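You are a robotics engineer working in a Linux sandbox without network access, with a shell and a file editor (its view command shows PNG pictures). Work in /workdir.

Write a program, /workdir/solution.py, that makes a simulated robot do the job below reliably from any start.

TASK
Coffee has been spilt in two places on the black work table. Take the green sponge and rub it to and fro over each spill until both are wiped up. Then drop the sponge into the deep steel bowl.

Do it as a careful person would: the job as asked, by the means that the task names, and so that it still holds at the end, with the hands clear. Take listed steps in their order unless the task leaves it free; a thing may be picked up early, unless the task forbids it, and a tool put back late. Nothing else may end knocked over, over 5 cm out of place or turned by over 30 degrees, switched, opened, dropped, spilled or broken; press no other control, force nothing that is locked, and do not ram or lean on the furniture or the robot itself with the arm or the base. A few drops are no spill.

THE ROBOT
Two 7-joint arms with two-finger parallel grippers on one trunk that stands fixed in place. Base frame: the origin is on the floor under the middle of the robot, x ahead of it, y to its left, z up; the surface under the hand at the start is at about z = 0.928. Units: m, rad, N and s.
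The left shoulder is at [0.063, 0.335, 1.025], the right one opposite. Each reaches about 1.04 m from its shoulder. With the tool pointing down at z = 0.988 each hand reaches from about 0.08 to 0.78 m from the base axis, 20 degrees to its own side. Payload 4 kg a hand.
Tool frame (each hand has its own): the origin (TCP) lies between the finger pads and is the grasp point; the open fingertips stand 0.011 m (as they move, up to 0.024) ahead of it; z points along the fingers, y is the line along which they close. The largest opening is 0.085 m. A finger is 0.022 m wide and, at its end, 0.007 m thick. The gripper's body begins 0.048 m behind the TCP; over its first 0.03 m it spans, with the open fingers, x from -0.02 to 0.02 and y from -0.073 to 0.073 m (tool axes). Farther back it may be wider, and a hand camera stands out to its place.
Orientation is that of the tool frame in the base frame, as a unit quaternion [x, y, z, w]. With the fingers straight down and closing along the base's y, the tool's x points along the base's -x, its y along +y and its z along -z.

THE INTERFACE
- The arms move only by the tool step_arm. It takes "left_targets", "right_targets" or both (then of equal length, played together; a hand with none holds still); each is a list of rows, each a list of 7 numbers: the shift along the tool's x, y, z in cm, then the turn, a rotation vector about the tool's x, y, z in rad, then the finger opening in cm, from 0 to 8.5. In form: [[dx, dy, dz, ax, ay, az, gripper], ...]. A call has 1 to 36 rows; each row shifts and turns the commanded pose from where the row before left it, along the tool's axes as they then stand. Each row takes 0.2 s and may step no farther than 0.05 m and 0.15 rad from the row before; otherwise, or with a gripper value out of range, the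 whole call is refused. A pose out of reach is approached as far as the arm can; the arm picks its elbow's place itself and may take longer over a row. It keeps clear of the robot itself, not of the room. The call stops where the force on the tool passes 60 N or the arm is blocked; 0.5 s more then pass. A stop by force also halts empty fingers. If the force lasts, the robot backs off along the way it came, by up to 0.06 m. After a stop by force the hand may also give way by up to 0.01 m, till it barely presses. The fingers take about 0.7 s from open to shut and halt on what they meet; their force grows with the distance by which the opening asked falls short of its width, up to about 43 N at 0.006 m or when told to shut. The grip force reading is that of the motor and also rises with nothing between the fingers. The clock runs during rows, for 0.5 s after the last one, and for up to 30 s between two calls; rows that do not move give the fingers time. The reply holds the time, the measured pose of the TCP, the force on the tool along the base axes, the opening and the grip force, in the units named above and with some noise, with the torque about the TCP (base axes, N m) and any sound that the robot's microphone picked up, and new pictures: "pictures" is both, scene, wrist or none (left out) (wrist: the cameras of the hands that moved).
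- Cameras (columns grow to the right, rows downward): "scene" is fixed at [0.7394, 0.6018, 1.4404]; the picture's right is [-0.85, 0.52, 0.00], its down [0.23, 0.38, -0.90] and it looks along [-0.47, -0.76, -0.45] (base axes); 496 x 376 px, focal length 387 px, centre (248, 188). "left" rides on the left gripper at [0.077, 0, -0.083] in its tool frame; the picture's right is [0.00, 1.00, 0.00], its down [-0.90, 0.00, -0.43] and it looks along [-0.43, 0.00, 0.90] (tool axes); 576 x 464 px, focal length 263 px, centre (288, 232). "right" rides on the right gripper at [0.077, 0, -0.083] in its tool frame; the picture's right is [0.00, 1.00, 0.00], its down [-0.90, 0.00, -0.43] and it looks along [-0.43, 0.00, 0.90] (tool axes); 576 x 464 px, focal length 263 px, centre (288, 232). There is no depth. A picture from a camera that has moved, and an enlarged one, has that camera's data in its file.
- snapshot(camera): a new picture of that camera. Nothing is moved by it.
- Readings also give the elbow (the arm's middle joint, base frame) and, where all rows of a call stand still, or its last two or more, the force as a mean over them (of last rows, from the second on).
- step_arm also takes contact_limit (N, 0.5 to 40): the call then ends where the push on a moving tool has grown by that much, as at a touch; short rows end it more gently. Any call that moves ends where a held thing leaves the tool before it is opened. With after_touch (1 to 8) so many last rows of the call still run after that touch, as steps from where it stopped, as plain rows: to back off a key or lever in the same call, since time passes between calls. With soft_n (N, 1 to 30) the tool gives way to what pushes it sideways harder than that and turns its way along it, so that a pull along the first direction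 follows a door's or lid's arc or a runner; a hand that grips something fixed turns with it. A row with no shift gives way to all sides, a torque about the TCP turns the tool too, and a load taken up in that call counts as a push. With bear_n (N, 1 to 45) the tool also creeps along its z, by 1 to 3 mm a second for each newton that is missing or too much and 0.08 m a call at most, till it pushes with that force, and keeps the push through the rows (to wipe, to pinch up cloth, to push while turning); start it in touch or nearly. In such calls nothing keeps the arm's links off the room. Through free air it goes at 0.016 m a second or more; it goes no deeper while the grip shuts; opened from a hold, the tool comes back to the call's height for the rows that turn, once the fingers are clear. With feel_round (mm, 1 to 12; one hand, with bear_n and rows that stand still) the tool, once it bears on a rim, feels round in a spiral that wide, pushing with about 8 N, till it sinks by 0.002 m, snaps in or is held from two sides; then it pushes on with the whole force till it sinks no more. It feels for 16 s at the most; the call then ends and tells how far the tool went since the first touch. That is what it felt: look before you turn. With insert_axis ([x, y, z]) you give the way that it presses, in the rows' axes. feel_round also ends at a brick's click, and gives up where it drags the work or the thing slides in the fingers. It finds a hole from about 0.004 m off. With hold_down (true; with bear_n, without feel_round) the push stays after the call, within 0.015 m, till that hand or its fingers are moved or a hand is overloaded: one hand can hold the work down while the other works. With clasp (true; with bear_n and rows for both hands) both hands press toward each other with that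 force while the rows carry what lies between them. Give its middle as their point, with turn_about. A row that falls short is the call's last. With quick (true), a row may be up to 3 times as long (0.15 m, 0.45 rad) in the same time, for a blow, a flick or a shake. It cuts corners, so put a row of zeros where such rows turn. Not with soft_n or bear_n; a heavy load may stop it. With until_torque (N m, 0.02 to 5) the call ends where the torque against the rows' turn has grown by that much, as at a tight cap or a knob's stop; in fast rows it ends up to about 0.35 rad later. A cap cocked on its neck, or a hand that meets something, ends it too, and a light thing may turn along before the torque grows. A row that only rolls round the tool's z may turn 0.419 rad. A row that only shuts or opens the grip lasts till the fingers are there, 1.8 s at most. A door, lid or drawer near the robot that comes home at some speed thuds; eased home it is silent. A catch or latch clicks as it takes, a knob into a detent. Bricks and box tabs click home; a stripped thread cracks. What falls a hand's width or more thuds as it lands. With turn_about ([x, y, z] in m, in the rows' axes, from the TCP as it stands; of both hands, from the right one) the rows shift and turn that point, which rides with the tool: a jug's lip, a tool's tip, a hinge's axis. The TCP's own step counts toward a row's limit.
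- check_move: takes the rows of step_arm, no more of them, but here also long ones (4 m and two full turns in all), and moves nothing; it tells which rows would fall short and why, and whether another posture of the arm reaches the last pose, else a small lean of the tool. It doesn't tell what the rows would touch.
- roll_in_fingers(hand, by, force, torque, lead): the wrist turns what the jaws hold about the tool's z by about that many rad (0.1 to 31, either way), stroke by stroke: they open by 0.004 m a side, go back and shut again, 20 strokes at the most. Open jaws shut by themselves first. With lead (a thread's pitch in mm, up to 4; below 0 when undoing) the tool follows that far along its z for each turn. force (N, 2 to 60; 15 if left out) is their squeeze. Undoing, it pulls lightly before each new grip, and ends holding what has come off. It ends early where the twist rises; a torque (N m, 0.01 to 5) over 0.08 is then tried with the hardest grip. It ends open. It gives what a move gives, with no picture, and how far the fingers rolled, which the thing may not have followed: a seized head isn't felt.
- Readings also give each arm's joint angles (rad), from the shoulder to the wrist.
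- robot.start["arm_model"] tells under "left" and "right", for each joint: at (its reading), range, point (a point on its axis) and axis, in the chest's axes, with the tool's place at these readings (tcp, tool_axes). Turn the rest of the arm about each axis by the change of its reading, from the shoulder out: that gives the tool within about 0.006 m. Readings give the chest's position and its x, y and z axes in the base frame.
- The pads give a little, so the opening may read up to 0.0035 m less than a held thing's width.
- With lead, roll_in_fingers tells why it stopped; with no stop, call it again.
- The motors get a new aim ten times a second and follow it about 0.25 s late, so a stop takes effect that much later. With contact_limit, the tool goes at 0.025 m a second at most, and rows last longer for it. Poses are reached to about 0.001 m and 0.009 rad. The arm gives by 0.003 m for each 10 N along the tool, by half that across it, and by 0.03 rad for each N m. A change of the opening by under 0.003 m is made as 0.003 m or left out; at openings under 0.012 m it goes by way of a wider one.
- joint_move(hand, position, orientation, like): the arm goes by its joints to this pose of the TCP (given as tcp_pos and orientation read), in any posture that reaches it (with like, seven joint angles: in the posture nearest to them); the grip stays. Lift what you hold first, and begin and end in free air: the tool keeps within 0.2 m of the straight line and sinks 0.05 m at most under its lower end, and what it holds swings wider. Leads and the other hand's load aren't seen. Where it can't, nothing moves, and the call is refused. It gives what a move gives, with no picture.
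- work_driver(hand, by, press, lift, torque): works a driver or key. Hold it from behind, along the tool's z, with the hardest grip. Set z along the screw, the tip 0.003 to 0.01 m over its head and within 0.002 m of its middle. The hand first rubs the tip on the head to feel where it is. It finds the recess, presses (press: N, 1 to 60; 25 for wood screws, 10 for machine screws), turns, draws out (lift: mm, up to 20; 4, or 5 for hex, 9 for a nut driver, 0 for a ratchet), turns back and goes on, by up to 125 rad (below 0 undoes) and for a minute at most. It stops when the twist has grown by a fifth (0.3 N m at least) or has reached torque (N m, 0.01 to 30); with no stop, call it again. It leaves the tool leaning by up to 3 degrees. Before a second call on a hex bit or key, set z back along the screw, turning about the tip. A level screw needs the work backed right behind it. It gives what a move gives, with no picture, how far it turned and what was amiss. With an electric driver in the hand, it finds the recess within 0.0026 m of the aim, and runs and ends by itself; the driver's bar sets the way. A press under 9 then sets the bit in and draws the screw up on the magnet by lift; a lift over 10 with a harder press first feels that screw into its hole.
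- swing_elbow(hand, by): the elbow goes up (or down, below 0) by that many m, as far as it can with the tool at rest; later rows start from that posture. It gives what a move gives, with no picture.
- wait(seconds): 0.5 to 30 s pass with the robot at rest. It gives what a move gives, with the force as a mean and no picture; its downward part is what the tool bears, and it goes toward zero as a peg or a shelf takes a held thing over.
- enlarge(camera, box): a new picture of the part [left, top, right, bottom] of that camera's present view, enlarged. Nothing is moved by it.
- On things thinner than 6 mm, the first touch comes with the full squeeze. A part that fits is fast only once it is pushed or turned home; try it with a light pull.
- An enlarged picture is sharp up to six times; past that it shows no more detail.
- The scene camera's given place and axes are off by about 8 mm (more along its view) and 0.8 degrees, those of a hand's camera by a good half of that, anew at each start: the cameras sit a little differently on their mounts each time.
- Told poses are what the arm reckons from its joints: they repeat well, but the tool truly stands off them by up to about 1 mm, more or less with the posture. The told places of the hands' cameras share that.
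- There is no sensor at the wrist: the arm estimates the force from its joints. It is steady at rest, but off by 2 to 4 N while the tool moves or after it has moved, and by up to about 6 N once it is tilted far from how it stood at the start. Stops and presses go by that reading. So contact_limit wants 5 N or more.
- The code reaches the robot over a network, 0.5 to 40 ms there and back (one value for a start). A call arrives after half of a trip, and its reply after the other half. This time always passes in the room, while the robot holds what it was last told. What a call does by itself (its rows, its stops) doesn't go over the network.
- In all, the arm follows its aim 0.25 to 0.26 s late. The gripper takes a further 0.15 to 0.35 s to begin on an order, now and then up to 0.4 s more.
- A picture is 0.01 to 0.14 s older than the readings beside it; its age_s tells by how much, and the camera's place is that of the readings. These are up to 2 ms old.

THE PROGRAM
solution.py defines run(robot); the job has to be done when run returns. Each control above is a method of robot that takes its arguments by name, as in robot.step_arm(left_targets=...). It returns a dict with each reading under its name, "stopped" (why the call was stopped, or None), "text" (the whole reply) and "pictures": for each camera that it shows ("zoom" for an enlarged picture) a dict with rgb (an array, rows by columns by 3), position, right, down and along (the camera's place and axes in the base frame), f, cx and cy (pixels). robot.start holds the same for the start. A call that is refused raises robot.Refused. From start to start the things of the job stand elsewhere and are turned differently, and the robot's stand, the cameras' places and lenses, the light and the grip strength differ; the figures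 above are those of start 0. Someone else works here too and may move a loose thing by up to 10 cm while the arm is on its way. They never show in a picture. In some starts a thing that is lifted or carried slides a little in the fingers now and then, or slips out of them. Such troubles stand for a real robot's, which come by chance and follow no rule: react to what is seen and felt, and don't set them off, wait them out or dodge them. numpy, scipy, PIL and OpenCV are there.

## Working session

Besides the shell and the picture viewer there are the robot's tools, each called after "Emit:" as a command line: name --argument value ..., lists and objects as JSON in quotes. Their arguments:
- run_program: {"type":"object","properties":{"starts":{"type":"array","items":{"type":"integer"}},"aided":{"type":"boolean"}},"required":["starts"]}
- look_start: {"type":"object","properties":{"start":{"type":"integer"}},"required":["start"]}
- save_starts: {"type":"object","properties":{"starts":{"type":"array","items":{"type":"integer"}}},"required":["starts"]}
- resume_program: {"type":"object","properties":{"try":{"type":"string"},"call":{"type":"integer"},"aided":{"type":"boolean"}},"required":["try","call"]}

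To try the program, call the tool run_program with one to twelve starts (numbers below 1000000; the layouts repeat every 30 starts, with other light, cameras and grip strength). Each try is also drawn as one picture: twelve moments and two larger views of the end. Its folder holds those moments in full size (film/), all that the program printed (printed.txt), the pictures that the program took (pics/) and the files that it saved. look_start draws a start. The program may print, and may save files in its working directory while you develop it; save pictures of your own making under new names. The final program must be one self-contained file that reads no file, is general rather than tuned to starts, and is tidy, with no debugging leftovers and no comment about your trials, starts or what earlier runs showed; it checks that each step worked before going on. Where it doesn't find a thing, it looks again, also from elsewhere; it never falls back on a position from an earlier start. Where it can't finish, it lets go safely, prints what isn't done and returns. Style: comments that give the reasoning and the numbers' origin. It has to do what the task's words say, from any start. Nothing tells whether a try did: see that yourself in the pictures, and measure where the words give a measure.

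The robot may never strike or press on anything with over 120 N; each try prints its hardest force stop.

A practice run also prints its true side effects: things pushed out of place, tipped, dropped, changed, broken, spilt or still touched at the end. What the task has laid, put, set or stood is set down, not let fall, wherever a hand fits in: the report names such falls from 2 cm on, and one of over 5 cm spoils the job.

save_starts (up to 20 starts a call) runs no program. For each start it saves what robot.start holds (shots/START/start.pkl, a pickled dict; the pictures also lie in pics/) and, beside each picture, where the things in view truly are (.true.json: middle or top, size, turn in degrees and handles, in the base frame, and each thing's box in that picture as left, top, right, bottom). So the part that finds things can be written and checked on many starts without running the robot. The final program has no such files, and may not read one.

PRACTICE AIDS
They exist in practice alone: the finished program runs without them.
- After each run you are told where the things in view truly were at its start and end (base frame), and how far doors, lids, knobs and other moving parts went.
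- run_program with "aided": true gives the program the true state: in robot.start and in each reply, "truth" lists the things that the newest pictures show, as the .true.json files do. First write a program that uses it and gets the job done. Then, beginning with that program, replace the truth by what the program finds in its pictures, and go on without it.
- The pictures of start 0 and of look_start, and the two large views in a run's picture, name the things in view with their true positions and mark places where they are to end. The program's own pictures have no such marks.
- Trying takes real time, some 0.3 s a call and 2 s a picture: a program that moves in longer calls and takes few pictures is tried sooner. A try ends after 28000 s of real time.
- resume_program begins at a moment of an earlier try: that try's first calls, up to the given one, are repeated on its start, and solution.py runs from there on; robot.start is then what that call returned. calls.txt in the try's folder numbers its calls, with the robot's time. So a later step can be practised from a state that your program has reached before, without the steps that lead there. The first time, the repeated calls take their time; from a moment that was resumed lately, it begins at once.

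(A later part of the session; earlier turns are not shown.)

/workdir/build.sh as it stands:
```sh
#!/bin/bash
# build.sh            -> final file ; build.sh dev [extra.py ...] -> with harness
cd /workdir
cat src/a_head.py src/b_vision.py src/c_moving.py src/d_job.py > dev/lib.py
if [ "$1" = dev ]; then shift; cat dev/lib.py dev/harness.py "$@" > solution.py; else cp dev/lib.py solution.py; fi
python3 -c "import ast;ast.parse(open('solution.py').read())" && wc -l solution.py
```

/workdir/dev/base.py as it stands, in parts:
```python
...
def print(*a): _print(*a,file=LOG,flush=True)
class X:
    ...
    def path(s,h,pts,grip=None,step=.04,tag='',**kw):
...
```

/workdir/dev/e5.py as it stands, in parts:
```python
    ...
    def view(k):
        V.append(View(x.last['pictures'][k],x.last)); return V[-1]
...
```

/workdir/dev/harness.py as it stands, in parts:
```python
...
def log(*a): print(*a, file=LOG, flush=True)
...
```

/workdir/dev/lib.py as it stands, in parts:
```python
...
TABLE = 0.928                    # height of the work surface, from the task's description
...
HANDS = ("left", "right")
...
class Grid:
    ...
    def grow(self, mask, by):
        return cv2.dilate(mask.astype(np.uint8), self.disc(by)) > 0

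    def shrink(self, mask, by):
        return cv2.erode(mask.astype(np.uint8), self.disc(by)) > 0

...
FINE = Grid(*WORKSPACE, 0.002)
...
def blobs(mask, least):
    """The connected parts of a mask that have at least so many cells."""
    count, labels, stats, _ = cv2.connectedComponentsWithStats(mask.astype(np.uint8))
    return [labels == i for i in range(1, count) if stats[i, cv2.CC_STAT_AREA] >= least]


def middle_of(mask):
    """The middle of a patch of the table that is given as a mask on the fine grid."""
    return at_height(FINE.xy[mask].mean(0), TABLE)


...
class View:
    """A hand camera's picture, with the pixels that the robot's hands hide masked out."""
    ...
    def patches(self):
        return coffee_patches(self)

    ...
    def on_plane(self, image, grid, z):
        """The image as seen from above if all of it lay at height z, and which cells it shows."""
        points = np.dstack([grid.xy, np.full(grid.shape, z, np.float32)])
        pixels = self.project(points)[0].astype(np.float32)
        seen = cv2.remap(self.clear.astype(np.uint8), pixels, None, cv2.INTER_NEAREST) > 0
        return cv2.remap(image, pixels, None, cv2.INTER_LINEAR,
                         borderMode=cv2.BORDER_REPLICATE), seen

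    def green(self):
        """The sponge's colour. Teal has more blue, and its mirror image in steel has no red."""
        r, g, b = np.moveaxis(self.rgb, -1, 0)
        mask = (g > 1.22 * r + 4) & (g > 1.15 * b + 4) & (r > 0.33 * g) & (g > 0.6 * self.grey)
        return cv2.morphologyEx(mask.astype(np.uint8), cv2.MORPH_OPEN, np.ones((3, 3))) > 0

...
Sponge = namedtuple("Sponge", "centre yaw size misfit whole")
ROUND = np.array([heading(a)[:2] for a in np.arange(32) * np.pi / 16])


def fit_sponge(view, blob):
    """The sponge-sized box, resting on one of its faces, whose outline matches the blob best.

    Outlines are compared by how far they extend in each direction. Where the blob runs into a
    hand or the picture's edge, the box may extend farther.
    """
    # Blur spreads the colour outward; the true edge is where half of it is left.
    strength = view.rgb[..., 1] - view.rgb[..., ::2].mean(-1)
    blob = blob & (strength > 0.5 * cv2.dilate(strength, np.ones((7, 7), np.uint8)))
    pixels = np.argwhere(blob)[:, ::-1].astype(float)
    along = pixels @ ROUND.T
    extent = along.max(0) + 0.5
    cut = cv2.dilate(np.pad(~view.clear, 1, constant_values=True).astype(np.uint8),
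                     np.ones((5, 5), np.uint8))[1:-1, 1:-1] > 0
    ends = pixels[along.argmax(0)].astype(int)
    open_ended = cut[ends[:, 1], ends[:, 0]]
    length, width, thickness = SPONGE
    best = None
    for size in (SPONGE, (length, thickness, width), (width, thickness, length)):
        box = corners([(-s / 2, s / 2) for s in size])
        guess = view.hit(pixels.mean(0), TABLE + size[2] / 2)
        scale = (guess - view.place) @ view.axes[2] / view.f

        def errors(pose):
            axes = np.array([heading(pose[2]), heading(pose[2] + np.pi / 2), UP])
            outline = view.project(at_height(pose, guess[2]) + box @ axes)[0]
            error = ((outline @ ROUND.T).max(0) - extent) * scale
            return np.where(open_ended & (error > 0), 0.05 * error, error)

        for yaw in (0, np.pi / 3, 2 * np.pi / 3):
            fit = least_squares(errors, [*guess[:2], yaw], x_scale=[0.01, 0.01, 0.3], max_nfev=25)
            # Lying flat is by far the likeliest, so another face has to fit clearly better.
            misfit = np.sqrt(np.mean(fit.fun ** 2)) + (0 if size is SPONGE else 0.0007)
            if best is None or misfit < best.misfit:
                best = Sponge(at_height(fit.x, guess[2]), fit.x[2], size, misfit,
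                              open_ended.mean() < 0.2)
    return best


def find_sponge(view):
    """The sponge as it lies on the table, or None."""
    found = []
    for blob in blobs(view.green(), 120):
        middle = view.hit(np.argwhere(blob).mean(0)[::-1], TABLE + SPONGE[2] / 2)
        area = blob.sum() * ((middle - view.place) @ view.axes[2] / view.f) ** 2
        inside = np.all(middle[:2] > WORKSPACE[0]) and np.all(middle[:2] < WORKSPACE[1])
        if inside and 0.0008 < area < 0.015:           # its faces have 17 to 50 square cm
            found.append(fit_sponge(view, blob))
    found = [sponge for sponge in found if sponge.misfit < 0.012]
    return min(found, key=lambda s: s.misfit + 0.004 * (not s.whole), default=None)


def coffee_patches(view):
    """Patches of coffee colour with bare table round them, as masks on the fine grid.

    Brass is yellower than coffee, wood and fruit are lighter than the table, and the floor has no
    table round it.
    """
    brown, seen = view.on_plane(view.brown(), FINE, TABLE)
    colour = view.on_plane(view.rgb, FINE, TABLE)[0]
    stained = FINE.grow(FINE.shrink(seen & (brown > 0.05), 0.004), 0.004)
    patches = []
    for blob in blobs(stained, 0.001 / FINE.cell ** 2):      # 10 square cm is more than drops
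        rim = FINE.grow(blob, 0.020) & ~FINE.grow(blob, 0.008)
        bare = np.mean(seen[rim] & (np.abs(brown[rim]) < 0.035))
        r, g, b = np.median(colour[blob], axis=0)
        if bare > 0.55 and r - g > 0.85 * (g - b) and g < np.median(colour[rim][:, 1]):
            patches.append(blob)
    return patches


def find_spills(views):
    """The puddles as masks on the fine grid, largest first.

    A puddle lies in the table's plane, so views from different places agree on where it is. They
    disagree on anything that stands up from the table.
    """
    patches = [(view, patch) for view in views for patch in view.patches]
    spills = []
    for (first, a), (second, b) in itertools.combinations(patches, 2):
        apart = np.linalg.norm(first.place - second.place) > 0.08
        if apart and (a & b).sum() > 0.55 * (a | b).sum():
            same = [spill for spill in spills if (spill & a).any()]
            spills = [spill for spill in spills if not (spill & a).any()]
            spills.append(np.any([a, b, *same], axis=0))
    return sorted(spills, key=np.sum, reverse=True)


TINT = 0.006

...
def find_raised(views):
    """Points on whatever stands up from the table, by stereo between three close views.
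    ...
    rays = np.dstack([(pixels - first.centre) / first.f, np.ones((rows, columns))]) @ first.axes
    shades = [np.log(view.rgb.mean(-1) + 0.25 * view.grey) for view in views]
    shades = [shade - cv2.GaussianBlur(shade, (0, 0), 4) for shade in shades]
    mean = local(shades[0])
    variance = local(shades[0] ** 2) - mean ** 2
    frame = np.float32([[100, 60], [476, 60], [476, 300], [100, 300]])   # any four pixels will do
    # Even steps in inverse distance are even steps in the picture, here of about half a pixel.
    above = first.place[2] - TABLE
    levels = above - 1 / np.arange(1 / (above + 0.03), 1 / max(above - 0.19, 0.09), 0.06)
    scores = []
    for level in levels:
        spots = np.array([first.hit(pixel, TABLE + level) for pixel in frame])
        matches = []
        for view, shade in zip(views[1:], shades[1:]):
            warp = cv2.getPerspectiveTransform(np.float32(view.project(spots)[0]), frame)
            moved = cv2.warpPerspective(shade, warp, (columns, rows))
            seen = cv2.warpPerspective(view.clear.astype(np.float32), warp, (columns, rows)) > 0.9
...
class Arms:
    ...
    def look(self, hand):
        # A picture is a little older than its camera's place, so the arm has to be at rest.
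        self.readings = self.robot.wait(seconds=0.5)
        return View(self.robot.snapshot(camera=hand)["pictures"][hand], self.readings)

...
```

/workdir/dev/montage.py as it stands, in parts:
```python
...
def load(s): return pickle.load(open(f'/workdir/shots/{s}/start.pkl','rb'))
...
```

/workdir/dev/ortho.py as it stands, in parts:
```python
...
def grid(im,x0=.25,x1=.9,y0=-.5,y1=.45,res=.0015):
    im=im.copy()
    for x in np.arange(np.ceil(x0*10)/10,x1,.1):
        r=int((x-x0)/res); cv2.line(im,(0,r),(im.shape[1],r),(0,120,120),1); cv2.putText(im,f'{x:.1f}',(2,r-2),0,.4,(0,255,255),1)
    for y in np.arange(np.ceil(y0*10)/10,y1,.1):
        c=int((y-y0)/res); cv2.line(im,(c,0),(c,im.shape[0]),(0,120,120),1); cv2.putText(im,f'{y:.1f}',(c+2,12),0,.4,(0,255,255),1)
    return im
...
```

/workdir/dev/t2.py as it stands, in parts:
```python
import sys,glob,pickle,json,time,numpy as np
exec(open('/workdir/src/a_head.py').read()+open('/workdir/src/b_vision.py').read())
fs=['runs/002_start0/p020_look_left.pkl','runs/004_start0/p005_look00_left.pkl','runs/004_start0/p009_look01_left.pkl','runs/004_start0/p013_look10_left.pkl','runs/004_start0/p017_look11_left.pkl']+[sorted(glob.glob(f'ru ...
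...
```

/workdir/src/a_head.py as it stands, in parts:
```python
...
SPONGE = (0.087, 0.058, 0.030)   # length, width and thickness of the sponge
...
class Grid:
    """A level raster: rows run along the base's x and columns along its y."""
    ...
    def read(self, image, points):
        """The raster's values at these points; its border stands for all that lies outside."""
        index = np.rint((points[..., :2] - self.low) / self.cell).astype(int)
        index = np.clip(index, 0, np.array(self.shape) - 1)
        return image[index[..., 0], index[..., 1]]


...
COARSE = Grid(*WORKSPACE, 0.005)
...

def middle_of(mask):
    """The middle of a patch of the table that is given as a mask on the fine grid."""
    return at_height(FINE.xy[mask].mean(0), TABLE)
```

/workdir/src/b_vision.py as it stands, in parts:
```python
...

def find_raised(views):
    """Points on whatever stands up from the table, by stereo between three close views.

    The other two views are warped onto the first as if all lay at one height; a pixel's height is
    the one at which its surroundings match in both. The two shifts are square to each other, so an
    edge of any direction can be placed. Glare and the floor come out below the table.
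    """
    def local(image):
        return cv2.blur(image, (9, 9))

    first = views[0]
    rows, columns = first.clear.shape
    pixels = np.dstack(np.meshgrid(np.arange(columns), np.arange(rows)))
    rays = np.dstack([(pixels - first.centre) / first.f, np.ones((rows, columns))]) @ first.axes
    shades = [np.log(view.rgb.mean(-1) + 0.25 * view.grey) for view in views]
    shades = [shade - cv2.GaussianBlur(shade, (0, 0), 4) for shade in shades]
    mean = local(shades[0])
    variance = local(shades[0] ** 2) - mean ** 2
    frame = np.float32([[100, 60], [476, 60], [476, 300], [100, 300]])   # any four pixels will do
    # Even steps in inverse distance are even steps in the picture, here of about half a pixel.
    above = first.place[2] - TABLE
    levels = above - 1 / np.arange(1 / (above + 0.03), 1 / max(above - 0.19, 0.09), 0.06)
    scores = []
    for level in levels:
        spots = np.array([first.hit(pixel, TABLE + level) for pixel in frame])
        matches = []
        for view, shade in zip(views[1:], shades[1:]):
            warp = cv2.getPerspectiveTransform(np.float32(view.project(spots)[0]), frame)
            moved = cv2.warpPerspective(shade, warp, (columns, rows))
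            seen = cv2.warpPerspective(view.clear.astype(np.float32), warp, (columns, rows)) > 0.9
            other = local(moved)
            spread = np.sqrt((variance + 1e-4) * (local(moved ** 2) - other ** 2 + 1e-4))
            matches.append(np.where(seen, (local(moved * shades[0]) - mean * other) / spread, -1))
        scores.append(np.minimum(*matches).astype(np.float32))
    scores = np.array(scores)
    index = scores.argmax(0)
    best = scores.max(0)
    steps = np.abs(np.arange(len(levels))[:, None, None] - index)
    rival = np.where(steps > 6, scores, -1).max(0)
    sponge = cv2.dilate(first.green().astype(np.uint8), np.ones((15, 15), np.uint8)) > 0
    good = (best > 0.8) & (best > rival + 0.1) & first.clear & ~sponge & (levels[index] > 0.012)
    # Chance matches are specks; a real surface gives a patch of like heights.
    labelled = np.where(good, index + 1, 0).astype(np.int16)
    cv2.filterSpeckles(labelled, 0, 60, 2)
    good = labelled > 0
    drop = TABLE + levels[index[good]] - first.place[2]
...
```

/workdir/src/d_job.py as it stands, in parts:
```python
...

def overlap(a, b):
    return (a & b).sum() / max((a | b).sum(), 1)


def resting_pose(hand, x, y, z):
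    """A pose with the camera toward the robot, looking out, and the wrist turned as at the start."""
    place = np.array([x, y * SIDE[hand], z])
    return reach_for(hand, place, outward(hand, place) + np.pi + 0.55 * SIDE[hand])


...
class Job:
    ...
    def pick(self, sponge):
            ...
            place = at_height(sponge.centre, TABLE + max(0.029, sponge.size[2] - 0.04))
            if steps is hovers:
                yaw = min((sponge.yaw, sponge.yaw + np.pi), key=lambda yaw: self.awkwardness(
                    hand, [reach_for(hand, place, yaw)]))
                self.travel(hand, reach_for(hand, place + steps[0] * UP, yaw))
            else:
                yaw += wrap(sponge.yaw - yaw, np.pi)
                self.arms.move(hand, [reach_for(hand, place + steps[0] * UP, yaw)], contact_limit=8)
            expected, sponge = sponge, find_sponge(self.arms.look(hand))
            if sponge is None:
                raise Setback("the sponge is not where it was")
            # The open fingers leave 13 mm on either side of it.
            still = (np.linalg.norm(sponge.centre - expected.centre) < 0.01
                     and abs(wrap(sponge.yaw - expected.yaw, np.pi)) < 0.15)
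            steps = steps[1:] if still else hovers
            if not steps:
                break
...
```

View /workdir/runs/010_start17/film.png

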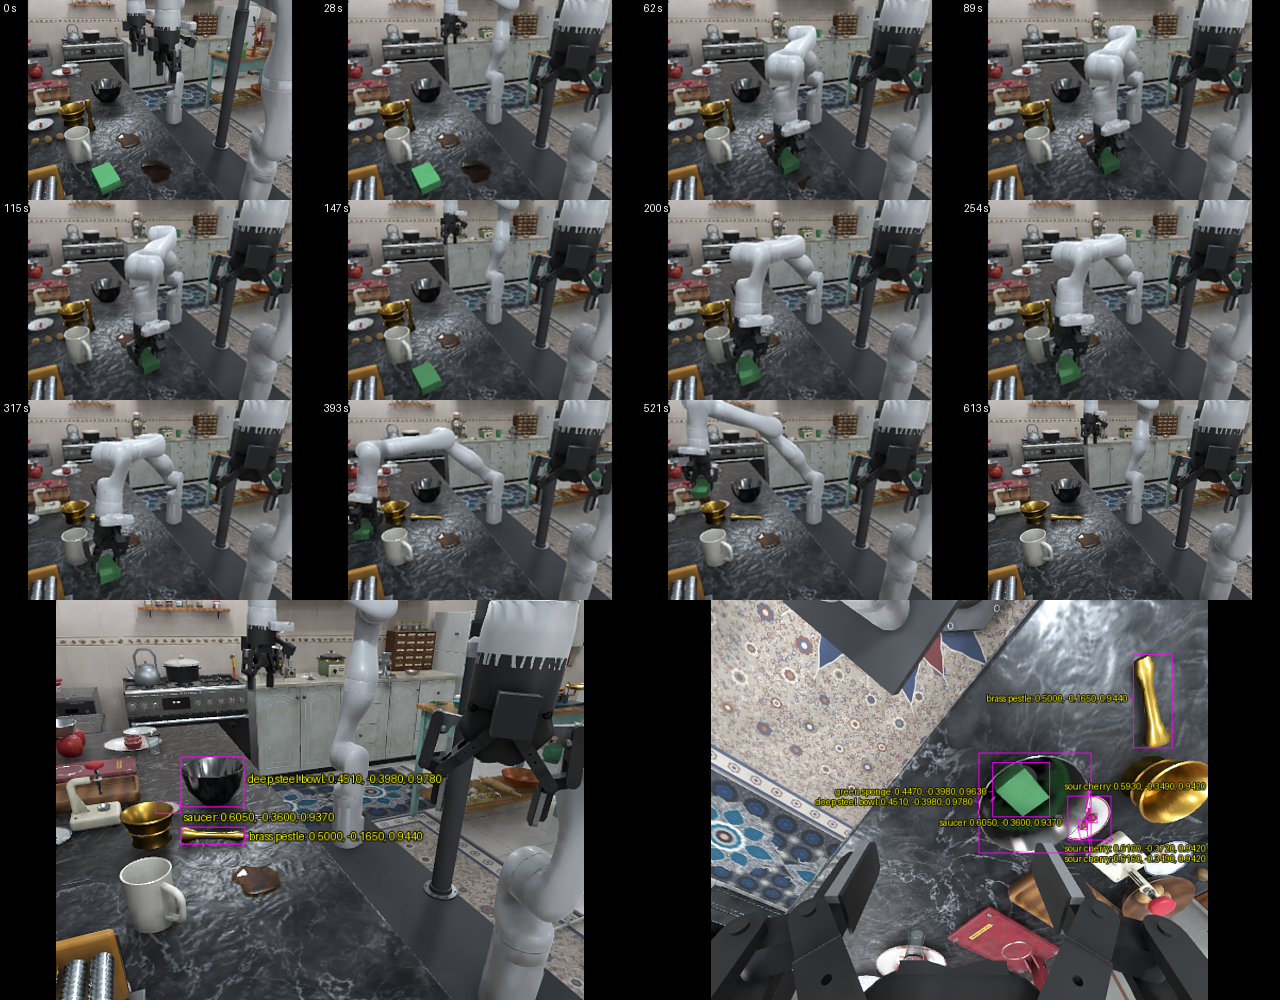

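```bash
cd /workdir
cat > dev/t4.py <<'EOF'
import sys,pickle,glob; sys.path.insert(0,'/workdir/dev')
from lib import *
d='runs/010_start17'; st=pickle.load(open('shots/17/start.pkl','rb'))
V=[View(st['pictures'][h],st) for h in HANDS]+[View(*pickle.load(open(f,'rb'))) for f in sorted(glob.glob(d+'/p00[1-6]_survey*.pkl'))]
for i,v in enumerate(V):
    brown, seen = v.on_plane(v.brown(), FINE, TABLE); colour = v.on_plane(v.rgb, FINE, TABLE)[0]
    stained = FINE.grow(FINE.shrink(seen & (brown > 0.05), 0.004), 0.004); o=f'{i} grey {v.grey:.0f}'
    for blob in blobs(stained, 0.0005 / FINE.cell ** 2):
        m=middle_of(blob)
        if min(np.linalg.norm(m[:2]-c) for c in([.41,.215],[.45,.018],[.70,-.1]))>.04: continue
        rim = FINE.grow(blob, 0.020) & ~FINE.grow(blob, 0.008); bare = np.mean(seen[rim] & (np.abs(brown[rim]) < 0.035)); r, g, b = np.median(colour[blob], axis=0)
        o+=f' | {m[:2].round(2)} a{blob.sum()*.04:.0f} bare{bare:.2f} rgb {r:.0f},{g:.0f},{b:.0f} rim{np.median(colour[rim][:,1]):.0f} br{np.median(brown[blob]):.2f}'
    print(o)
ims=[(255*np.clip(V[i].rgb/255,0,1)**.7).astype('u1')[:,:,::-1] for i in (1,2,5)]
fs=sorted(glob.glob('runs/010_start34/p*_pick_left.pkl'))
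for f in fs[1:4]:
    v=View(*pickle.load(open(f,'rb'))); s=find_sponge(v); print(s); im=np.clip(v.rgb,0,255).astype('u1')[:,:,::-1].copy(); im[~v.clear]//=2
    cv2.drawContours(im,cv2.findContours(v.green().astype('u1'),1,1)[0],-1,(0,0,255),1); ims.append(im)
cv2.imwrite('dev/o.png',np.vstack([np.hstack(ims[:3]),np.hstack(ims[3:])]))
EOF
python3 dev/t4.py
```

```text
0 grey 40 | [0.41 0.21] a78 bare1.00 rgb 48,31,22 rim72 br0.20 | [0.45 0.02] a74 bare1.00 rgb 19,13,10 rim37 br0.16
1 grey 64 | [0.41 0.21] a70 bare1.00 rgb 48,39,36 rim79 br0.10 | [0.45 0.02] a73 bare1.00 rgb 65,43,31 rim107 br0.21 | [ 0.7 -0.1] a97 bare1.00 rgb 78,63,48 rim64 br0.20
2 grey 63 | [0.43 0.19] a32 bare0.62 rgb 59,50,45 rim90 br0.09 | [0.45 0.02] a72 bare0.97 rgb 110,84,66 rim151 br0.14 | [ 0.7 -0.1] a88 bare1.00 rgb 86,72,54 rim72 br0.19
3 grey 76 | [0.45 0.02] a70 bare0.98 rgb 92,72,59 rim156 br0.13 | [ 0.7  -0.09] a81 bare0.98 rgb 102,87,66 rim94 br0.19
4 grey 57 | [0.42 0.19] a40 bare0.65 rgb 51,43,39 rim75 br0.09 | [0.45 0.02] a74 bare1.00 rgb 83,60,46 rim121 br0.16 | [ 0.7 -0.1] a96 bare1.00 rgb 77,62,45 rim63 br0.20
5 grey 37 | [0.41 0.21] a76 bare1.00 rgb 74,56,44 rim83 br0.14 | [0.45 0.02] a69 bare1.00 rgb 20,15,12 rim31 br0.11
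6 grey 40 | [0.41 0.22] a59 bare0.94 rgb 81,62,48 rim86 br0.12 | [0.45 0.02] a71 bare1.00 rgb 19,14,11 rim32 br0.12 | [ 0.71 -0.1 ] a18 bare0.59 rgb 82,64,43 rim31 br0.18
7 grey 38 | [0.41 0.21] a75 bare1.00 rgb 68,50,38 rim82 br0.16 | [0.45 0.02] a71 bare1.00 rgb 20,15,12 rim34 br0.12
Sponge(centre=array([0.61298243, 0.24682501, 0.943     ]), yaw=np.float64(1.7640361181596498), size=(0.087, 0.058, 0.03), misfit=np.float64(0.0024367453727708968), whole=np.True_)
Sponge(centre=array([0.6137713 , 0.24718986, 0.943     ]), yaw=np.float64(1.7493830291117327), size=(0.087, 0.058, 0.03), misfit=np.float64(0.0032647332567167877), whole=np.True_)
Sponge(centre=array([0.60911386, 0.2709932 , 0.9715    ]), yaw=np.float64(1.7452323889988555), size=(0.058, 0.03, 0.087), misfit=np.float64(0.004439591944174076), whole=np.False_)
```

View /workdir/dev/o.png

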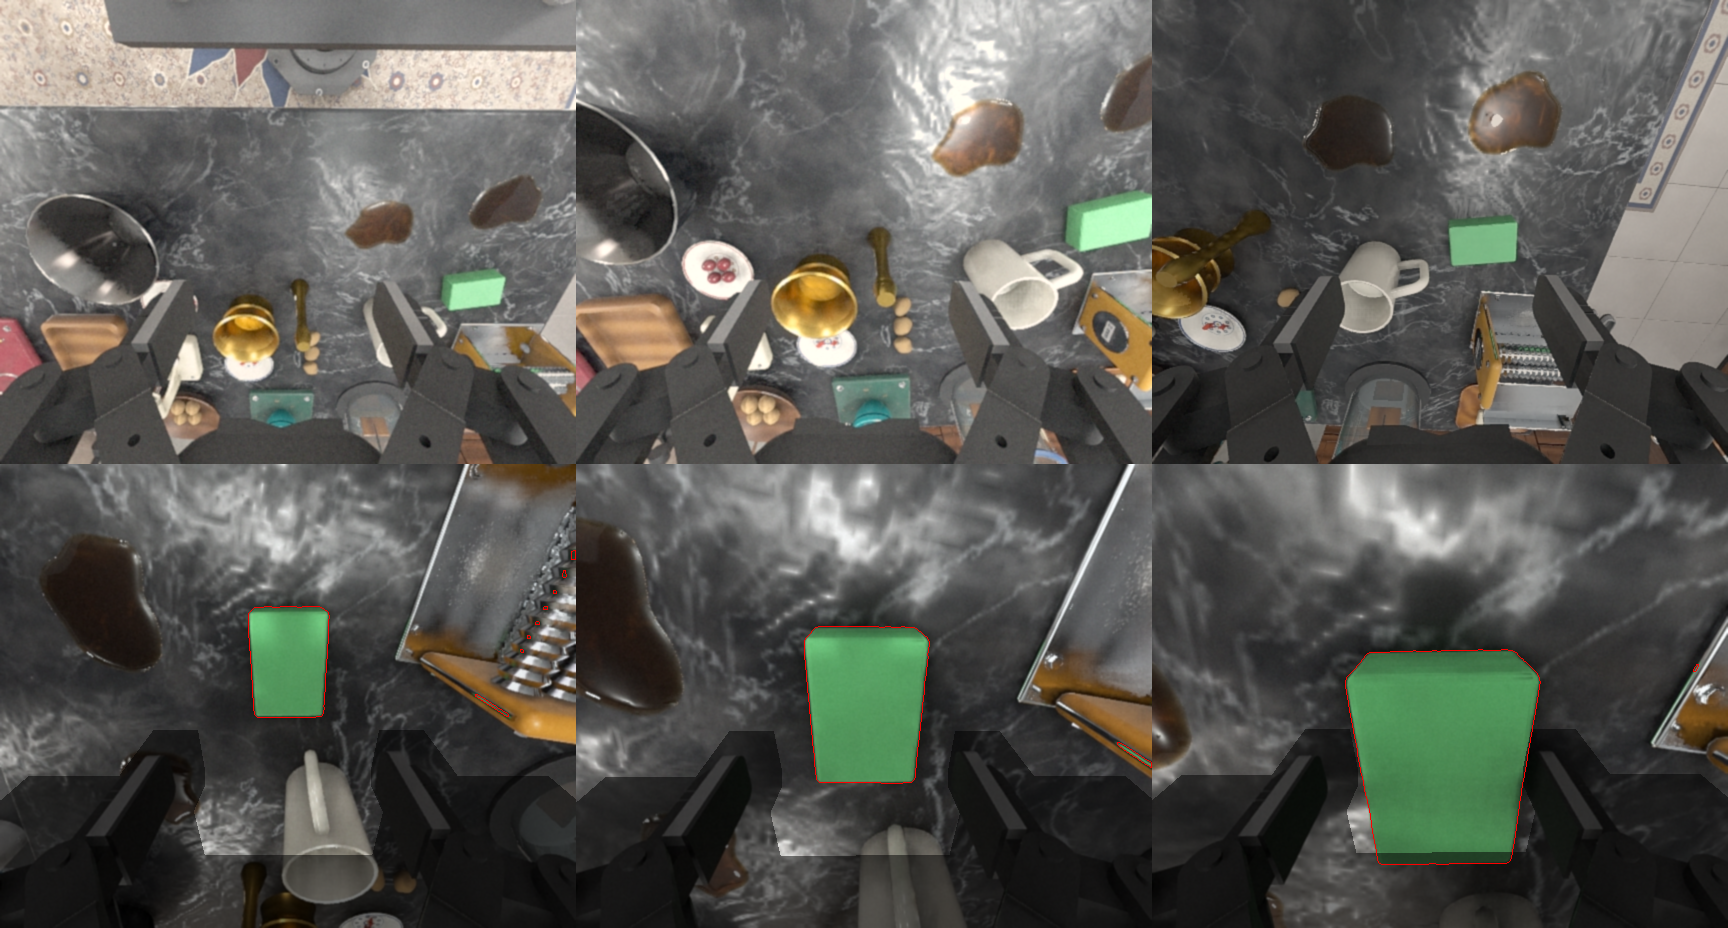

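```bash
cd /workdir && cat > dev/evalp.py <<'EOF'
# features of every brown patch, true (puddle) or false, over all saved views
import sys,pickle,glob,json,re; sys.path.insert(0,'/workdir/dev')
from lib import *
from multiprocessing import Pool
def sponge0(s):
    for c in('left','right','scene'):
        for t in json.load(open(f'/workdir/shots/{s}/pics/000_{c}.true.json'))['things']:
            if 'sponge' in t['name']: return np.array(t['centre'][:2])
def one(a):
    f,h=a
    if h: s=int(f.split('/')[1]); st=pickle.load(open(f,'rb')); v=View(st['pictures'][h],st)
    else: s=int(re.search(r'start(\d+)',f).group(1))%30; v=View(*pickle.load(open(f,'rb')))
    c=sponge0(s); out=[]
    brown, seen = v.on_plane(v.brown(), FINE, TABLE); colour = v.on_plane(v.rgb, FINE, TABLE)[0]
    stained = FINE.grow(FINE.shrink(seen & (brown > 0.05), 0.004), 0.004)
    for blob in blobs(stained, 0.001 / FINE.cell ** 2):
        m=middle_of(blob)[:2]-c; true=min(np.linalg.norm(m-q) for q in([-.159,.015],[-.12,-.182]))<.04
        rim = FINE.grow(blob, 0.020) & ~FINE.grow(blob, 0.008); bare = np.mean(seen[rim] & (np.abs(brown[rim]) < 0.035)); r, g, b = np.median(colour[blob], axis=0)
        if bare<.5 and not true: continue
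        P=FINE.xy[blob]; hull=cv2.contourArea(cv2.convexHull(P)); ev=np.sqrt(np.linalg.eigvalsh(np.cov(P.T)))
        out.append((true,blob.sum()*.04,bare,(r-g)/max(r-b,1),g/np.median(colour[rim][:,1]),blob.sum()*4e-6/hull,ev[1]/ev[0],m[0],m[1],seen[rim].mean()))
    return out
jobs=[(f,h) for f in glob.glob('shots/*/start.pkl') for h in HANDS]+[(f,None) for pat in('runs/008*/p*_st*.pkl','runs/01*/p00[1-6]_survey*.pkl','runs/009*/p00[1-6]_survey*.pkl','runs/00[67]*/p001_rpark*.pkl','runs/00[678]*/p00?_turn*.pkl') for f in glob.glob(pat)]
with Pool(2) as P: R=np.array(sum(P.map(one,jobs),[]))
np.save('dev/patches.npy',R); np.set_printoptions(precision=2,suppress=True,linewidth=200)
T=R[(R[:,0]==1)&(R[:,2]>.55)]; F=R[R[:,0]==0]
print(len(jobs),'views',len(T),'true',len(F),'false','true but not bare',((R[:,0]==1)&(R[:,2]<=.55)).sum())
for i,n in enumerate('area bare hue dark solid aspect'.split(),1): print(n,'true',np.percentile(T[:,i],[0,2,10,50,90,98,100]),'false',np.percentile(F[:,i],[0,2,10,50,90,98,100]))
print(F[(F[:,3]>.47)&(F[:,4]<1.05)][:,1:][:25])
EOF
time python3 dev/evalp.py
```

```text
162 views 309 true 561 false true but not bare 3
area true [22.   35.2  51.91 70.84 78.04 80.36 81.92] false [  10.04   11.04   16.56   69.16  245.2   380.36 1022.92]
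bare true [0.56 0.62 0.74 1.   1.   1.   1.  ] false [0.5  0.51 0.53 0.69 0.97 1.   1.  ]
hue true [0.48 0.54 0.58 0.62 0.67 0.72 0.76] false [0.22 0.28 0.33 0.45 0.54 0.79 0.98]
dark true [0.33 0.35 0.38 0.48 0.59 0.71 0.75] false [0.33 0.56 0.72 1.4  2.04 3.16 4.93]
solid true [0.42 0.69 0.82 0.98 1.   1.01 1.02] false [0.51 0.58 0.68 0.85 1.   1.04 1.11]
aspect true [1.02 1.08 1.22 1.33 1.43 1.83 2.  ] false [1.08 1.25 1.43 2.95 4.99 6.59 8.06]
[[ 53.96   0.84   0.51   0.95   0.72   3.49   0.2    0.04   0.84]
 [116.8    0.98   0.48   0.96   0.74   4.15   0.14  -0.3    1.  ]
 [ 97.04   1.     0.49   0.98   0.78   6.     0.13  -0.3    1.  ]
 [ 51.64   0.5    0.56   0.96   0.99   2.43   0.15   0.17   0.5 ]
 [ 12.04   0.59   0.47   0.59   0.77   1.78  -0.1   -0.48   0.99]
 [ 51.     0.52   0.5    1.02   0.93   1.18  -0.26   0.23   1.  ]
 [116.6    0.86   0.49   0.98   0.76   3.83   0.14  -0.31   0.9 ]
 [200.04   0.51   0.48   0.86   0.85   2.77   0.09  -0.43   0.54]
 [ 12.2    0.54   0.54   1.04   0.92   2.2   -0.18   0.22   1.  ]
 [ 10.64   0.56   0.6    0.5    1.03   2.56  -0.15  -0.04   0.56]
 [ 22.2    0.8    0.98   0.35   1.01   1.09   0.04  -0.56   1.  ]
 [ 28.16   0.61   0.67   0.4    1.02   1.7   -0.15  -0.03   0.61]
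 [ 22.     0.7    0.98   0.33   1.     1.1    0.04  -0.57   0.9 ]
 [ 20.84   0.57   0.51   0.78   0.75   3.21  -0.33  -0.47   0.86]
 [ 27.88   0.6    0.68   0.57   0.86   3.96  -0.31  -0.4    0.79]
 [ 20.48   0.56   0.81   0.57   0.94   2.9   -0.31  -0.4    0.74]
 [ 45.4    0.89   0.48   1.01   0.69   3.46   0.19   0.04   0.92]
 [ 24.88   0.53   0.6    0.67   0.8    5.08   0.17   0.16   0.54]
 [ 69.12   0.6    0.51   0.78   0.84   3.2    0.18   0.18   0.64]
 [ 19.4    0.65   0.98   0.36   1.     1.25   0.05  -0.56   0.67]
 [ 12.04   0.56   0.97   0.85   0.92   1.32  -0.31  -0.41   1.  ]
 [ 12.96   0.59   0.95   0.91   0.97   2.25  -0.31  -0.25   0.93]
 [203.04   0.6    0.5    0.87   0.88   2.81   0.1   -0.44   0.6 ]
 [ 11.24   0.51   0.57   0.71   1.11   6.93   0.08  -0.71   0.54]
 [ 20.6    0.53   0.51   0.73   0.92   3.17   0.14   0.16   0.55]]
real	0m6.221s
user	0m10.395s
sys	0m1.094s
```

```bash
cd /workdir && python3 - <<'EOF'
p='/workdir/src/b_vision.py'; s=open(p).read()
a=s.index("def coffee_patches"); b=s.index("TINT = ")
s=s[:a]+'''def coffee_patches(view):
    """Patches that look like a puddle of coffee, as masks on the fine grid."""
    brown, seen = view.on_plane(view.brown(), FINE, TABLE)
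    colour = view.on_plane(view.rgb, FINE, TABLE)[0]
    stained = FINE.grow(FINE.shrink(seen & (brown > 0.05), 0.004), 0.004)
    patches = []
    for blob in blobs(stained, 0.001 / FINE.cell ** 2):      # 10 square cm is more than drops
        rim = FINE.grow(blob, 0.020) & ~FINE.grow(blob, 0.008)
        r, g, b = np.median(colour[blob], axis=0)
        hull = cv2.contourArea(cv2.convexHull(FINE.xy[blob])) / FINE.cell ** 2
        if (np.mean(seen[rim] & (np.abs(brown[rim]) < 0.035)) > 0.75   # bare table lies round it
                and 0.52 * (r - b) < r - g < 0.8 * (r - b)   # redder than brass, less than fruit
                and g < 0.82 * np.median(colour[rim][:, 1])  # wet stone is darker; wood is lighter
                and blob.sum() > 0.75 * hull):               # a liquid draws itself together
            patches.append(blob)
    return patches


def find_spills(views):
    """The puddles as masks on the fine grid, those seen most often first.

    A puddle lies in the table's plane, so views from different places agree on where it is. They
    disagree on anything that stands up from the table.
    """
    patches = [(view.place, patch) for view in views for patch in view.patches]
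    groups = [[(place, patch) for place, patch in patches if overlap(patch, seed) > 0.6]
              for _, seed in patches]
    spills = []
    for group in sorted(groups, key=len, reverse=True):
        places, masks = zip(*group)
        spill = np.any(masks, axis=0)
        if np.ptp(places, axis=0).max() > 0.08 and not any((spill & s).any() for s in spills):
            spills.append(spill)
    return spills


'''+s[b:]
# sponge: optional fixed size
s=s.replace('''def fit_sponge(view, blob):
    """The sponge-sized box, resting on one of its faces, whose outline matches the blob best.
''','''def fit_sponge(view, blob, sizes):
    """The box of one of these sizes, resting on the table, whose outline matches the blob best.
''')
s=s.replace('''    length, width, thickness = SPONGE
    best = None
    for size in (SPONGE, (length, thickness, width), (width, thickness, length)):
''','''    best = None
    for size in sizes:
''')
s=s.replace("(0 if size is SPONGE else 0.0007)","(0 if size == SPONGE else 0.001)")
s=s.replace("def find_sponge(view):","def find_sponge(view, sizes=RESTING):").replace("fit_sponge(view, blob))","fit_sponge(view, blob, sizes))")
s=s.replace('''ROUND = np.array''','''RESTING = (SPONGE, (SPONGE[0], SPONGE[2], SPONGE[1]), (SPONGE[1], SPONGE[2], SPONGE[0]))
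ROUND = np.array''')
s=s.replace("np.arange(1 / (above + 0.03), 1 / max(above - 0.19, 0.09), 0.06)","np.arange(1 / first.place[2], 1 / (above - 0.19), 0.06)")
open(p,'w').write(s)
p='/workdir/src/a_head.py'; s=open(p).read()
s=s.replace('''def middle_of(''','''def overlap(a, b):
    """What two masks share, as a part of what they cover together."""
    return np.count_nonzero(a & b) / max(np.count_nonzero(a | b), 1)


def middle_of(''')
open(p,'w').write(s)
p='/workdir/src/d_job.py'; s=open(p).read()
a=s.index("def overlap"); b=s.index("def resting_pose"); s=s[:a]+s[b:]
s=s.replace("expected, sponge = sponge, find_sponge(self.arms.look(hand))","""# Which face it rests on is told from above; close up, the fingers hide too much.
            sizes = RESTING if steps is hovers else [sponge.size]
            expected, sponge = sponge, find_sponge(self.arms.look(hand), sizes)""")
open(p,'w').write(s)
EOF
./build.sh dev
cat > dev/evals.py <<'EOF'
# stereo maps of survey triples: evals.py run_dirs
import sys,pickle,glob,json,re,time; sys.path.insert(0,'/workdir/dev')
from lib import *
from multiprocessing import Pool
def truths(s):
    T={}
    for c in('left','right','scene'):
        for t in json.load(open(f'/workdir/shots/{s}/pics/000_{c}.true.json'))['things']: T[t['name']]=t
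    return T
def one(d):
    s=int(d.split('start')[1])%30; T=truths(s); V=[View(*pickle.load(open(f,'rb'))) for f in sorted(glob.glob(d+'/p00[1-6]_s*.pkl'))]
    t0=time.time(); P=np.vstack([find_raised(V[:3]),find_raised(V[3:])]); t0=time.time()-t0
    S=find_spills(V); c=np.array(T['green sponge']['centre'][:2])
    H=np.zeros(COARSE.shape); ij=np.rint((P[:,:2]-COARSE.low)/COARSE.cell).astype(int); k=np.all((ij>=0)&(ij<COARSE.shape),1)
    np.maximum.at(H,tuple(ij[k].T),P[k,2]-TABLE)
    def top(q,r): return H[np.linalg.norm(COARSE.xy-c-q,axis=-1)<r].max()
    o=f"{d[5:]:16s} {t0:.1f}s spills {[(np.round(middle_of(m)[:2]-c,2).tolist(),int(m.sum()*.04)) for m in S]} jug {top([.052,-.129],.05):.3f} handle {top([.033,-.077],.015):.3f} pestle {top([.005,-.315],.025):.3f} on spills {top([-.159,.015],.11):.3f} {top([-.12,-.182],.085):.3f}"
    im=cv2.applyColorMap((np.clip(H/.2,0,1)*255).astype('u1'),cv2.COLORMAP_JET); im[H==0]=0; im=cv2.resize(im,None,fx=2.5,fy=2.5,interpolation=0)
    for m in S: im[m[:380,:760]&~FINE.shrink(m,.002)[:380,:760]]=(0,128,255)
    for n,t in T.items():
        q=((np.array(t['centre'][:2])-FINE.low)/.002).astype(int)[::-1]
        cv2.circle(im,tuple(map(int,q)),int(min(t['size'][:2])/.004) if 'size' in t else 14,(255,255,255),1)
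    im[-1]=90; im[:,-1]=90
    return o,im[20:,130:680]
with Pool(2) as Pl: R=Pl.map(one,sys.argv[1:])
for o,_ in R: print(o)
ims=[r[1] for r in R][:6]; ims+=[0*ims[0]]*(-len(ims)%3)
cv2.imwrite('/workdir/dev/o.png',np.vstack([np.hstack(ims[i:i+3]) for i in range(0,len(ims),3)]))
EOF
python3 dev/evals.py runs/010_* runs/009_*
```

```text
890 solution.py
010_start14      3.0s spills [([-0.12, -0.18], 83)] jug 0.103 handle 0.100 pestle 0.083 on spills 0.000 0.000
010_start16      3.0s spills [([-0.12, -0.18], 86), ([-0.16, 0.01], 87)] jug 0.058 handle 0.072 pestle 0.149 on spills 0.000 0.000
010_start17      3.0s spills [([-0.12, -0.18], 80)] jug 0.102 handle 0.091 pestle 0.137 on spills 0.000 0.000
010_start305     2.9s spills [([-0.12, -0.19], 81), ([-0.16, 0.01], 83)] jug 0.106 handle 0.099 pestle 0.000 on spills 0.000 0.000
010_start34      2.6s spills [([-0.11, -0.18], 97)] jug 0.126 handle 0.104 pestle 0.082 on spills 0.028 0.028
010_start66      2.7s spills [([-0.12, -0.18], 77)] jug 0.109 handle 0.095 pestle 0.000 on spills 0.000 0.000
009_start1       3.0s spills [([-0.13, -0.18], 89)] jug 0.123 handle 0.101 pestle 0.146 on spills 0.022 0.016
009_start16      2.9s spills [([-0.12, -0.18], 87), ([-0.16, 0.02], 86)] jug 0.097 handle 0.097 pestle 0.148 on spills 0.000 0.000
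```

View /workdir/dev/o.png

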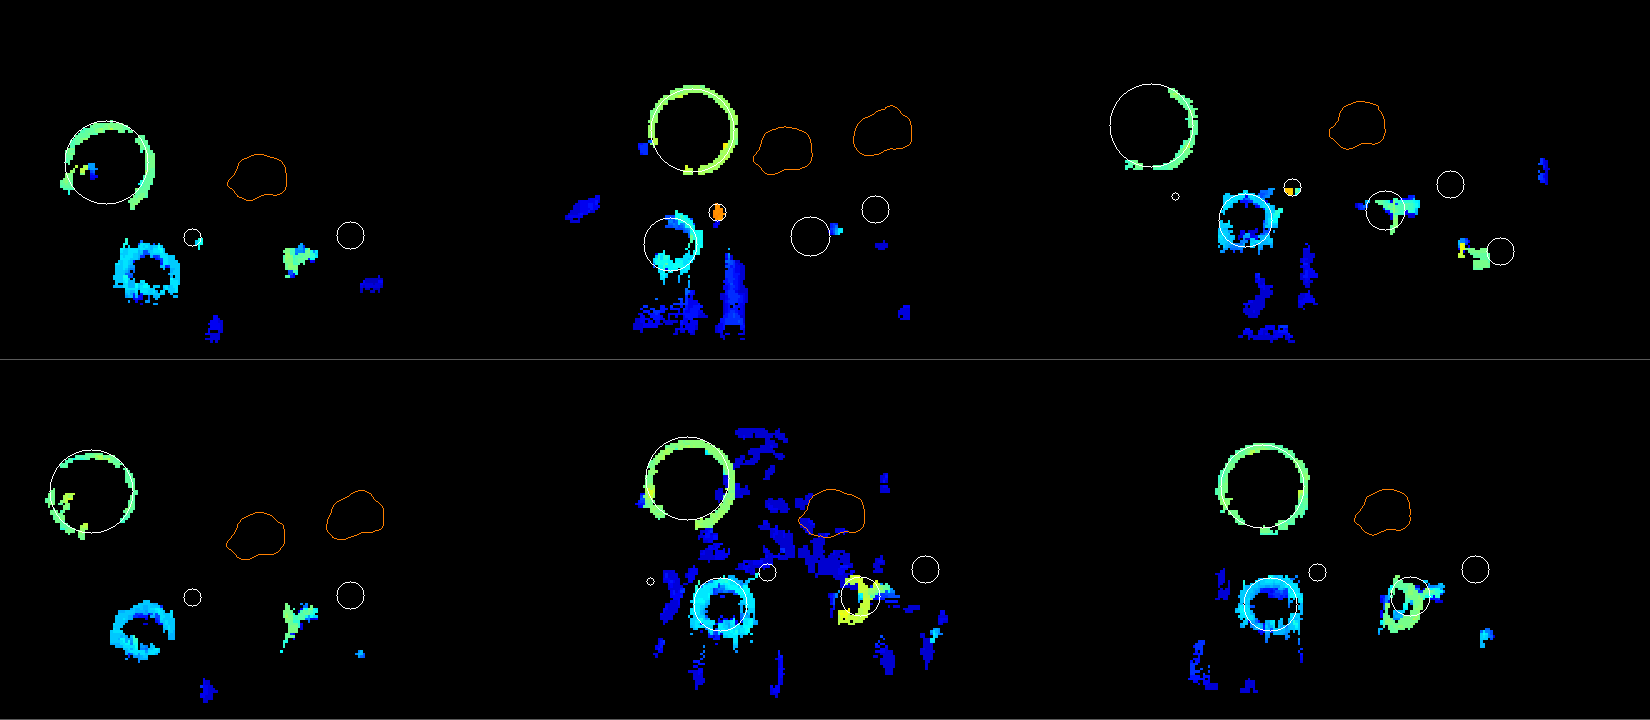

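```bash
cd /workdir && cp src/b_vision.py dev/b_vision_sweep.py && python3 - <<'EOF'
p='/workdir/src/b_vision.py'; s=open(p).read()
a=s.index("def find_raised")
s=s[:a]+'''def find_raised(views):
    """Points on whatever stands up from the table, by stereo between three close views.

    The second view is shifted from the first along y and the third along x. Laid out on the
    table's plane, they all agree on the table itself, while a thing at height h, seen from height
    H, shifts against the camera by h / (H - h) of the camera's step. Glare and the floor shift
    the other way. Only heights on which both pairs agree are believed.
    """
    matcher = cv2.StereoSGBM_create(minDisparity=-24, numDisparities=64, blockSize=3,
                                    P1=P1, P2=P2, disp12MaxDiff=1, uniquenessRatio=UQ,
                                    preFilterCap=CAP, mode=cv2.STEREO_SGBM_MODE_HH)
    first, grid = views[0], STEREO
    images = [view.on_plane(np.clip(70 * np.log(view.rgb / view.grey + 0.4) + 70, 0, 255), grid,
                            TABLE) for view in views]
    above = first.place[2] - TABLE
    heights = []
    for view, (image, seen), axis in zip(views[1:], images[1:], (1, 0)):
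        step = (view.place - first.place)[axis]

        def along_rows(raster):        # the matcher wants the camera to step to the right
            return np.flip(raster, 1)  if step < 0 else raster

        pair = [along_rows(np.swapaxes(i, 1, axis)).astype(np.uint8) for i in (images[0][0], image)]
        shift = np.swapaxes(along_rows(matcher.compute(*map(np.ascontiguousarray, pair))), 1, axis) / 16 * grid.cell
        heights.append(np.where(seen, above * np.maximum(shift, 0) / (np.maximum(shift, 0) + abs(step)), 0))
    height = (heights[0] + heights[1]) / 2
    sponge = grid.grow(first.on_plane(first.green().astype(np.float32), grid, TABLE)[0] > 0, 0.01)
    good = images[0][1] & ~sponge & (np.abs(heights[0] - heights[1]) < AG) & (height > 0.03)
    # Chance matches are specks; a real surface gives a patch of like heights.
    millimetres = np.where(good, 1000 * height, 0).astype(np.int16)
    cv2.filterSpeckles(millimetres, 0, SP, 8)
    good = millimetres > 0
    feet = np.column_stack([grid.xy[good], np.full(good.sum(), TABLE)])
    return feet + (first.place - feet) * (height[good] / above)[:, None]
import os
P1,P2,UQ,CAP,AG,SP,CELL=eval(os.environ.get('SG','100,600,10,31,.02,60,.002'))
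STEREO = Grid((0.0, -0.9), (1.25, 0.9), CELL)
'''
open(p,'w').write(s)
EOF
./build.sh dev; python3 dev/evals.py runs/010_* runs/009_* | sed 's/spills \[.*\] jug/jug/'
```

```text
880 solution.py
010_start14      1.0s jug 0.112 handle 0.088 pestle 0.140 on spills 0.000 0.000
010_start16      1.1s jug 0.079 handle 0.082 pestle 0.151 on spills 0.000 0.000
010_start17      0.9s jug 0.104 handle 0.088 pestle 0.145 on spills 0.000 0.000
010_start305     0.9s jug 0.109 handle 0.085 pestle 0.139 on spills 0.000 0.000
010_start34      1.0s jug 0.120 handle 0.102 pestle 0.000 on spills 0.000 0.000
010_start66      1.0s jug 0.108 handle 0.085 pestle 0.000 on spills 0.000 0.000
009_start1       0.9s jug 0.117 handle 0.098 pestle 0.148 on spills 0.000 0.000
009_start16      0.9s jug 0.100 handle 0.100 pestle 0.148 on spills 0.000 0.000
```

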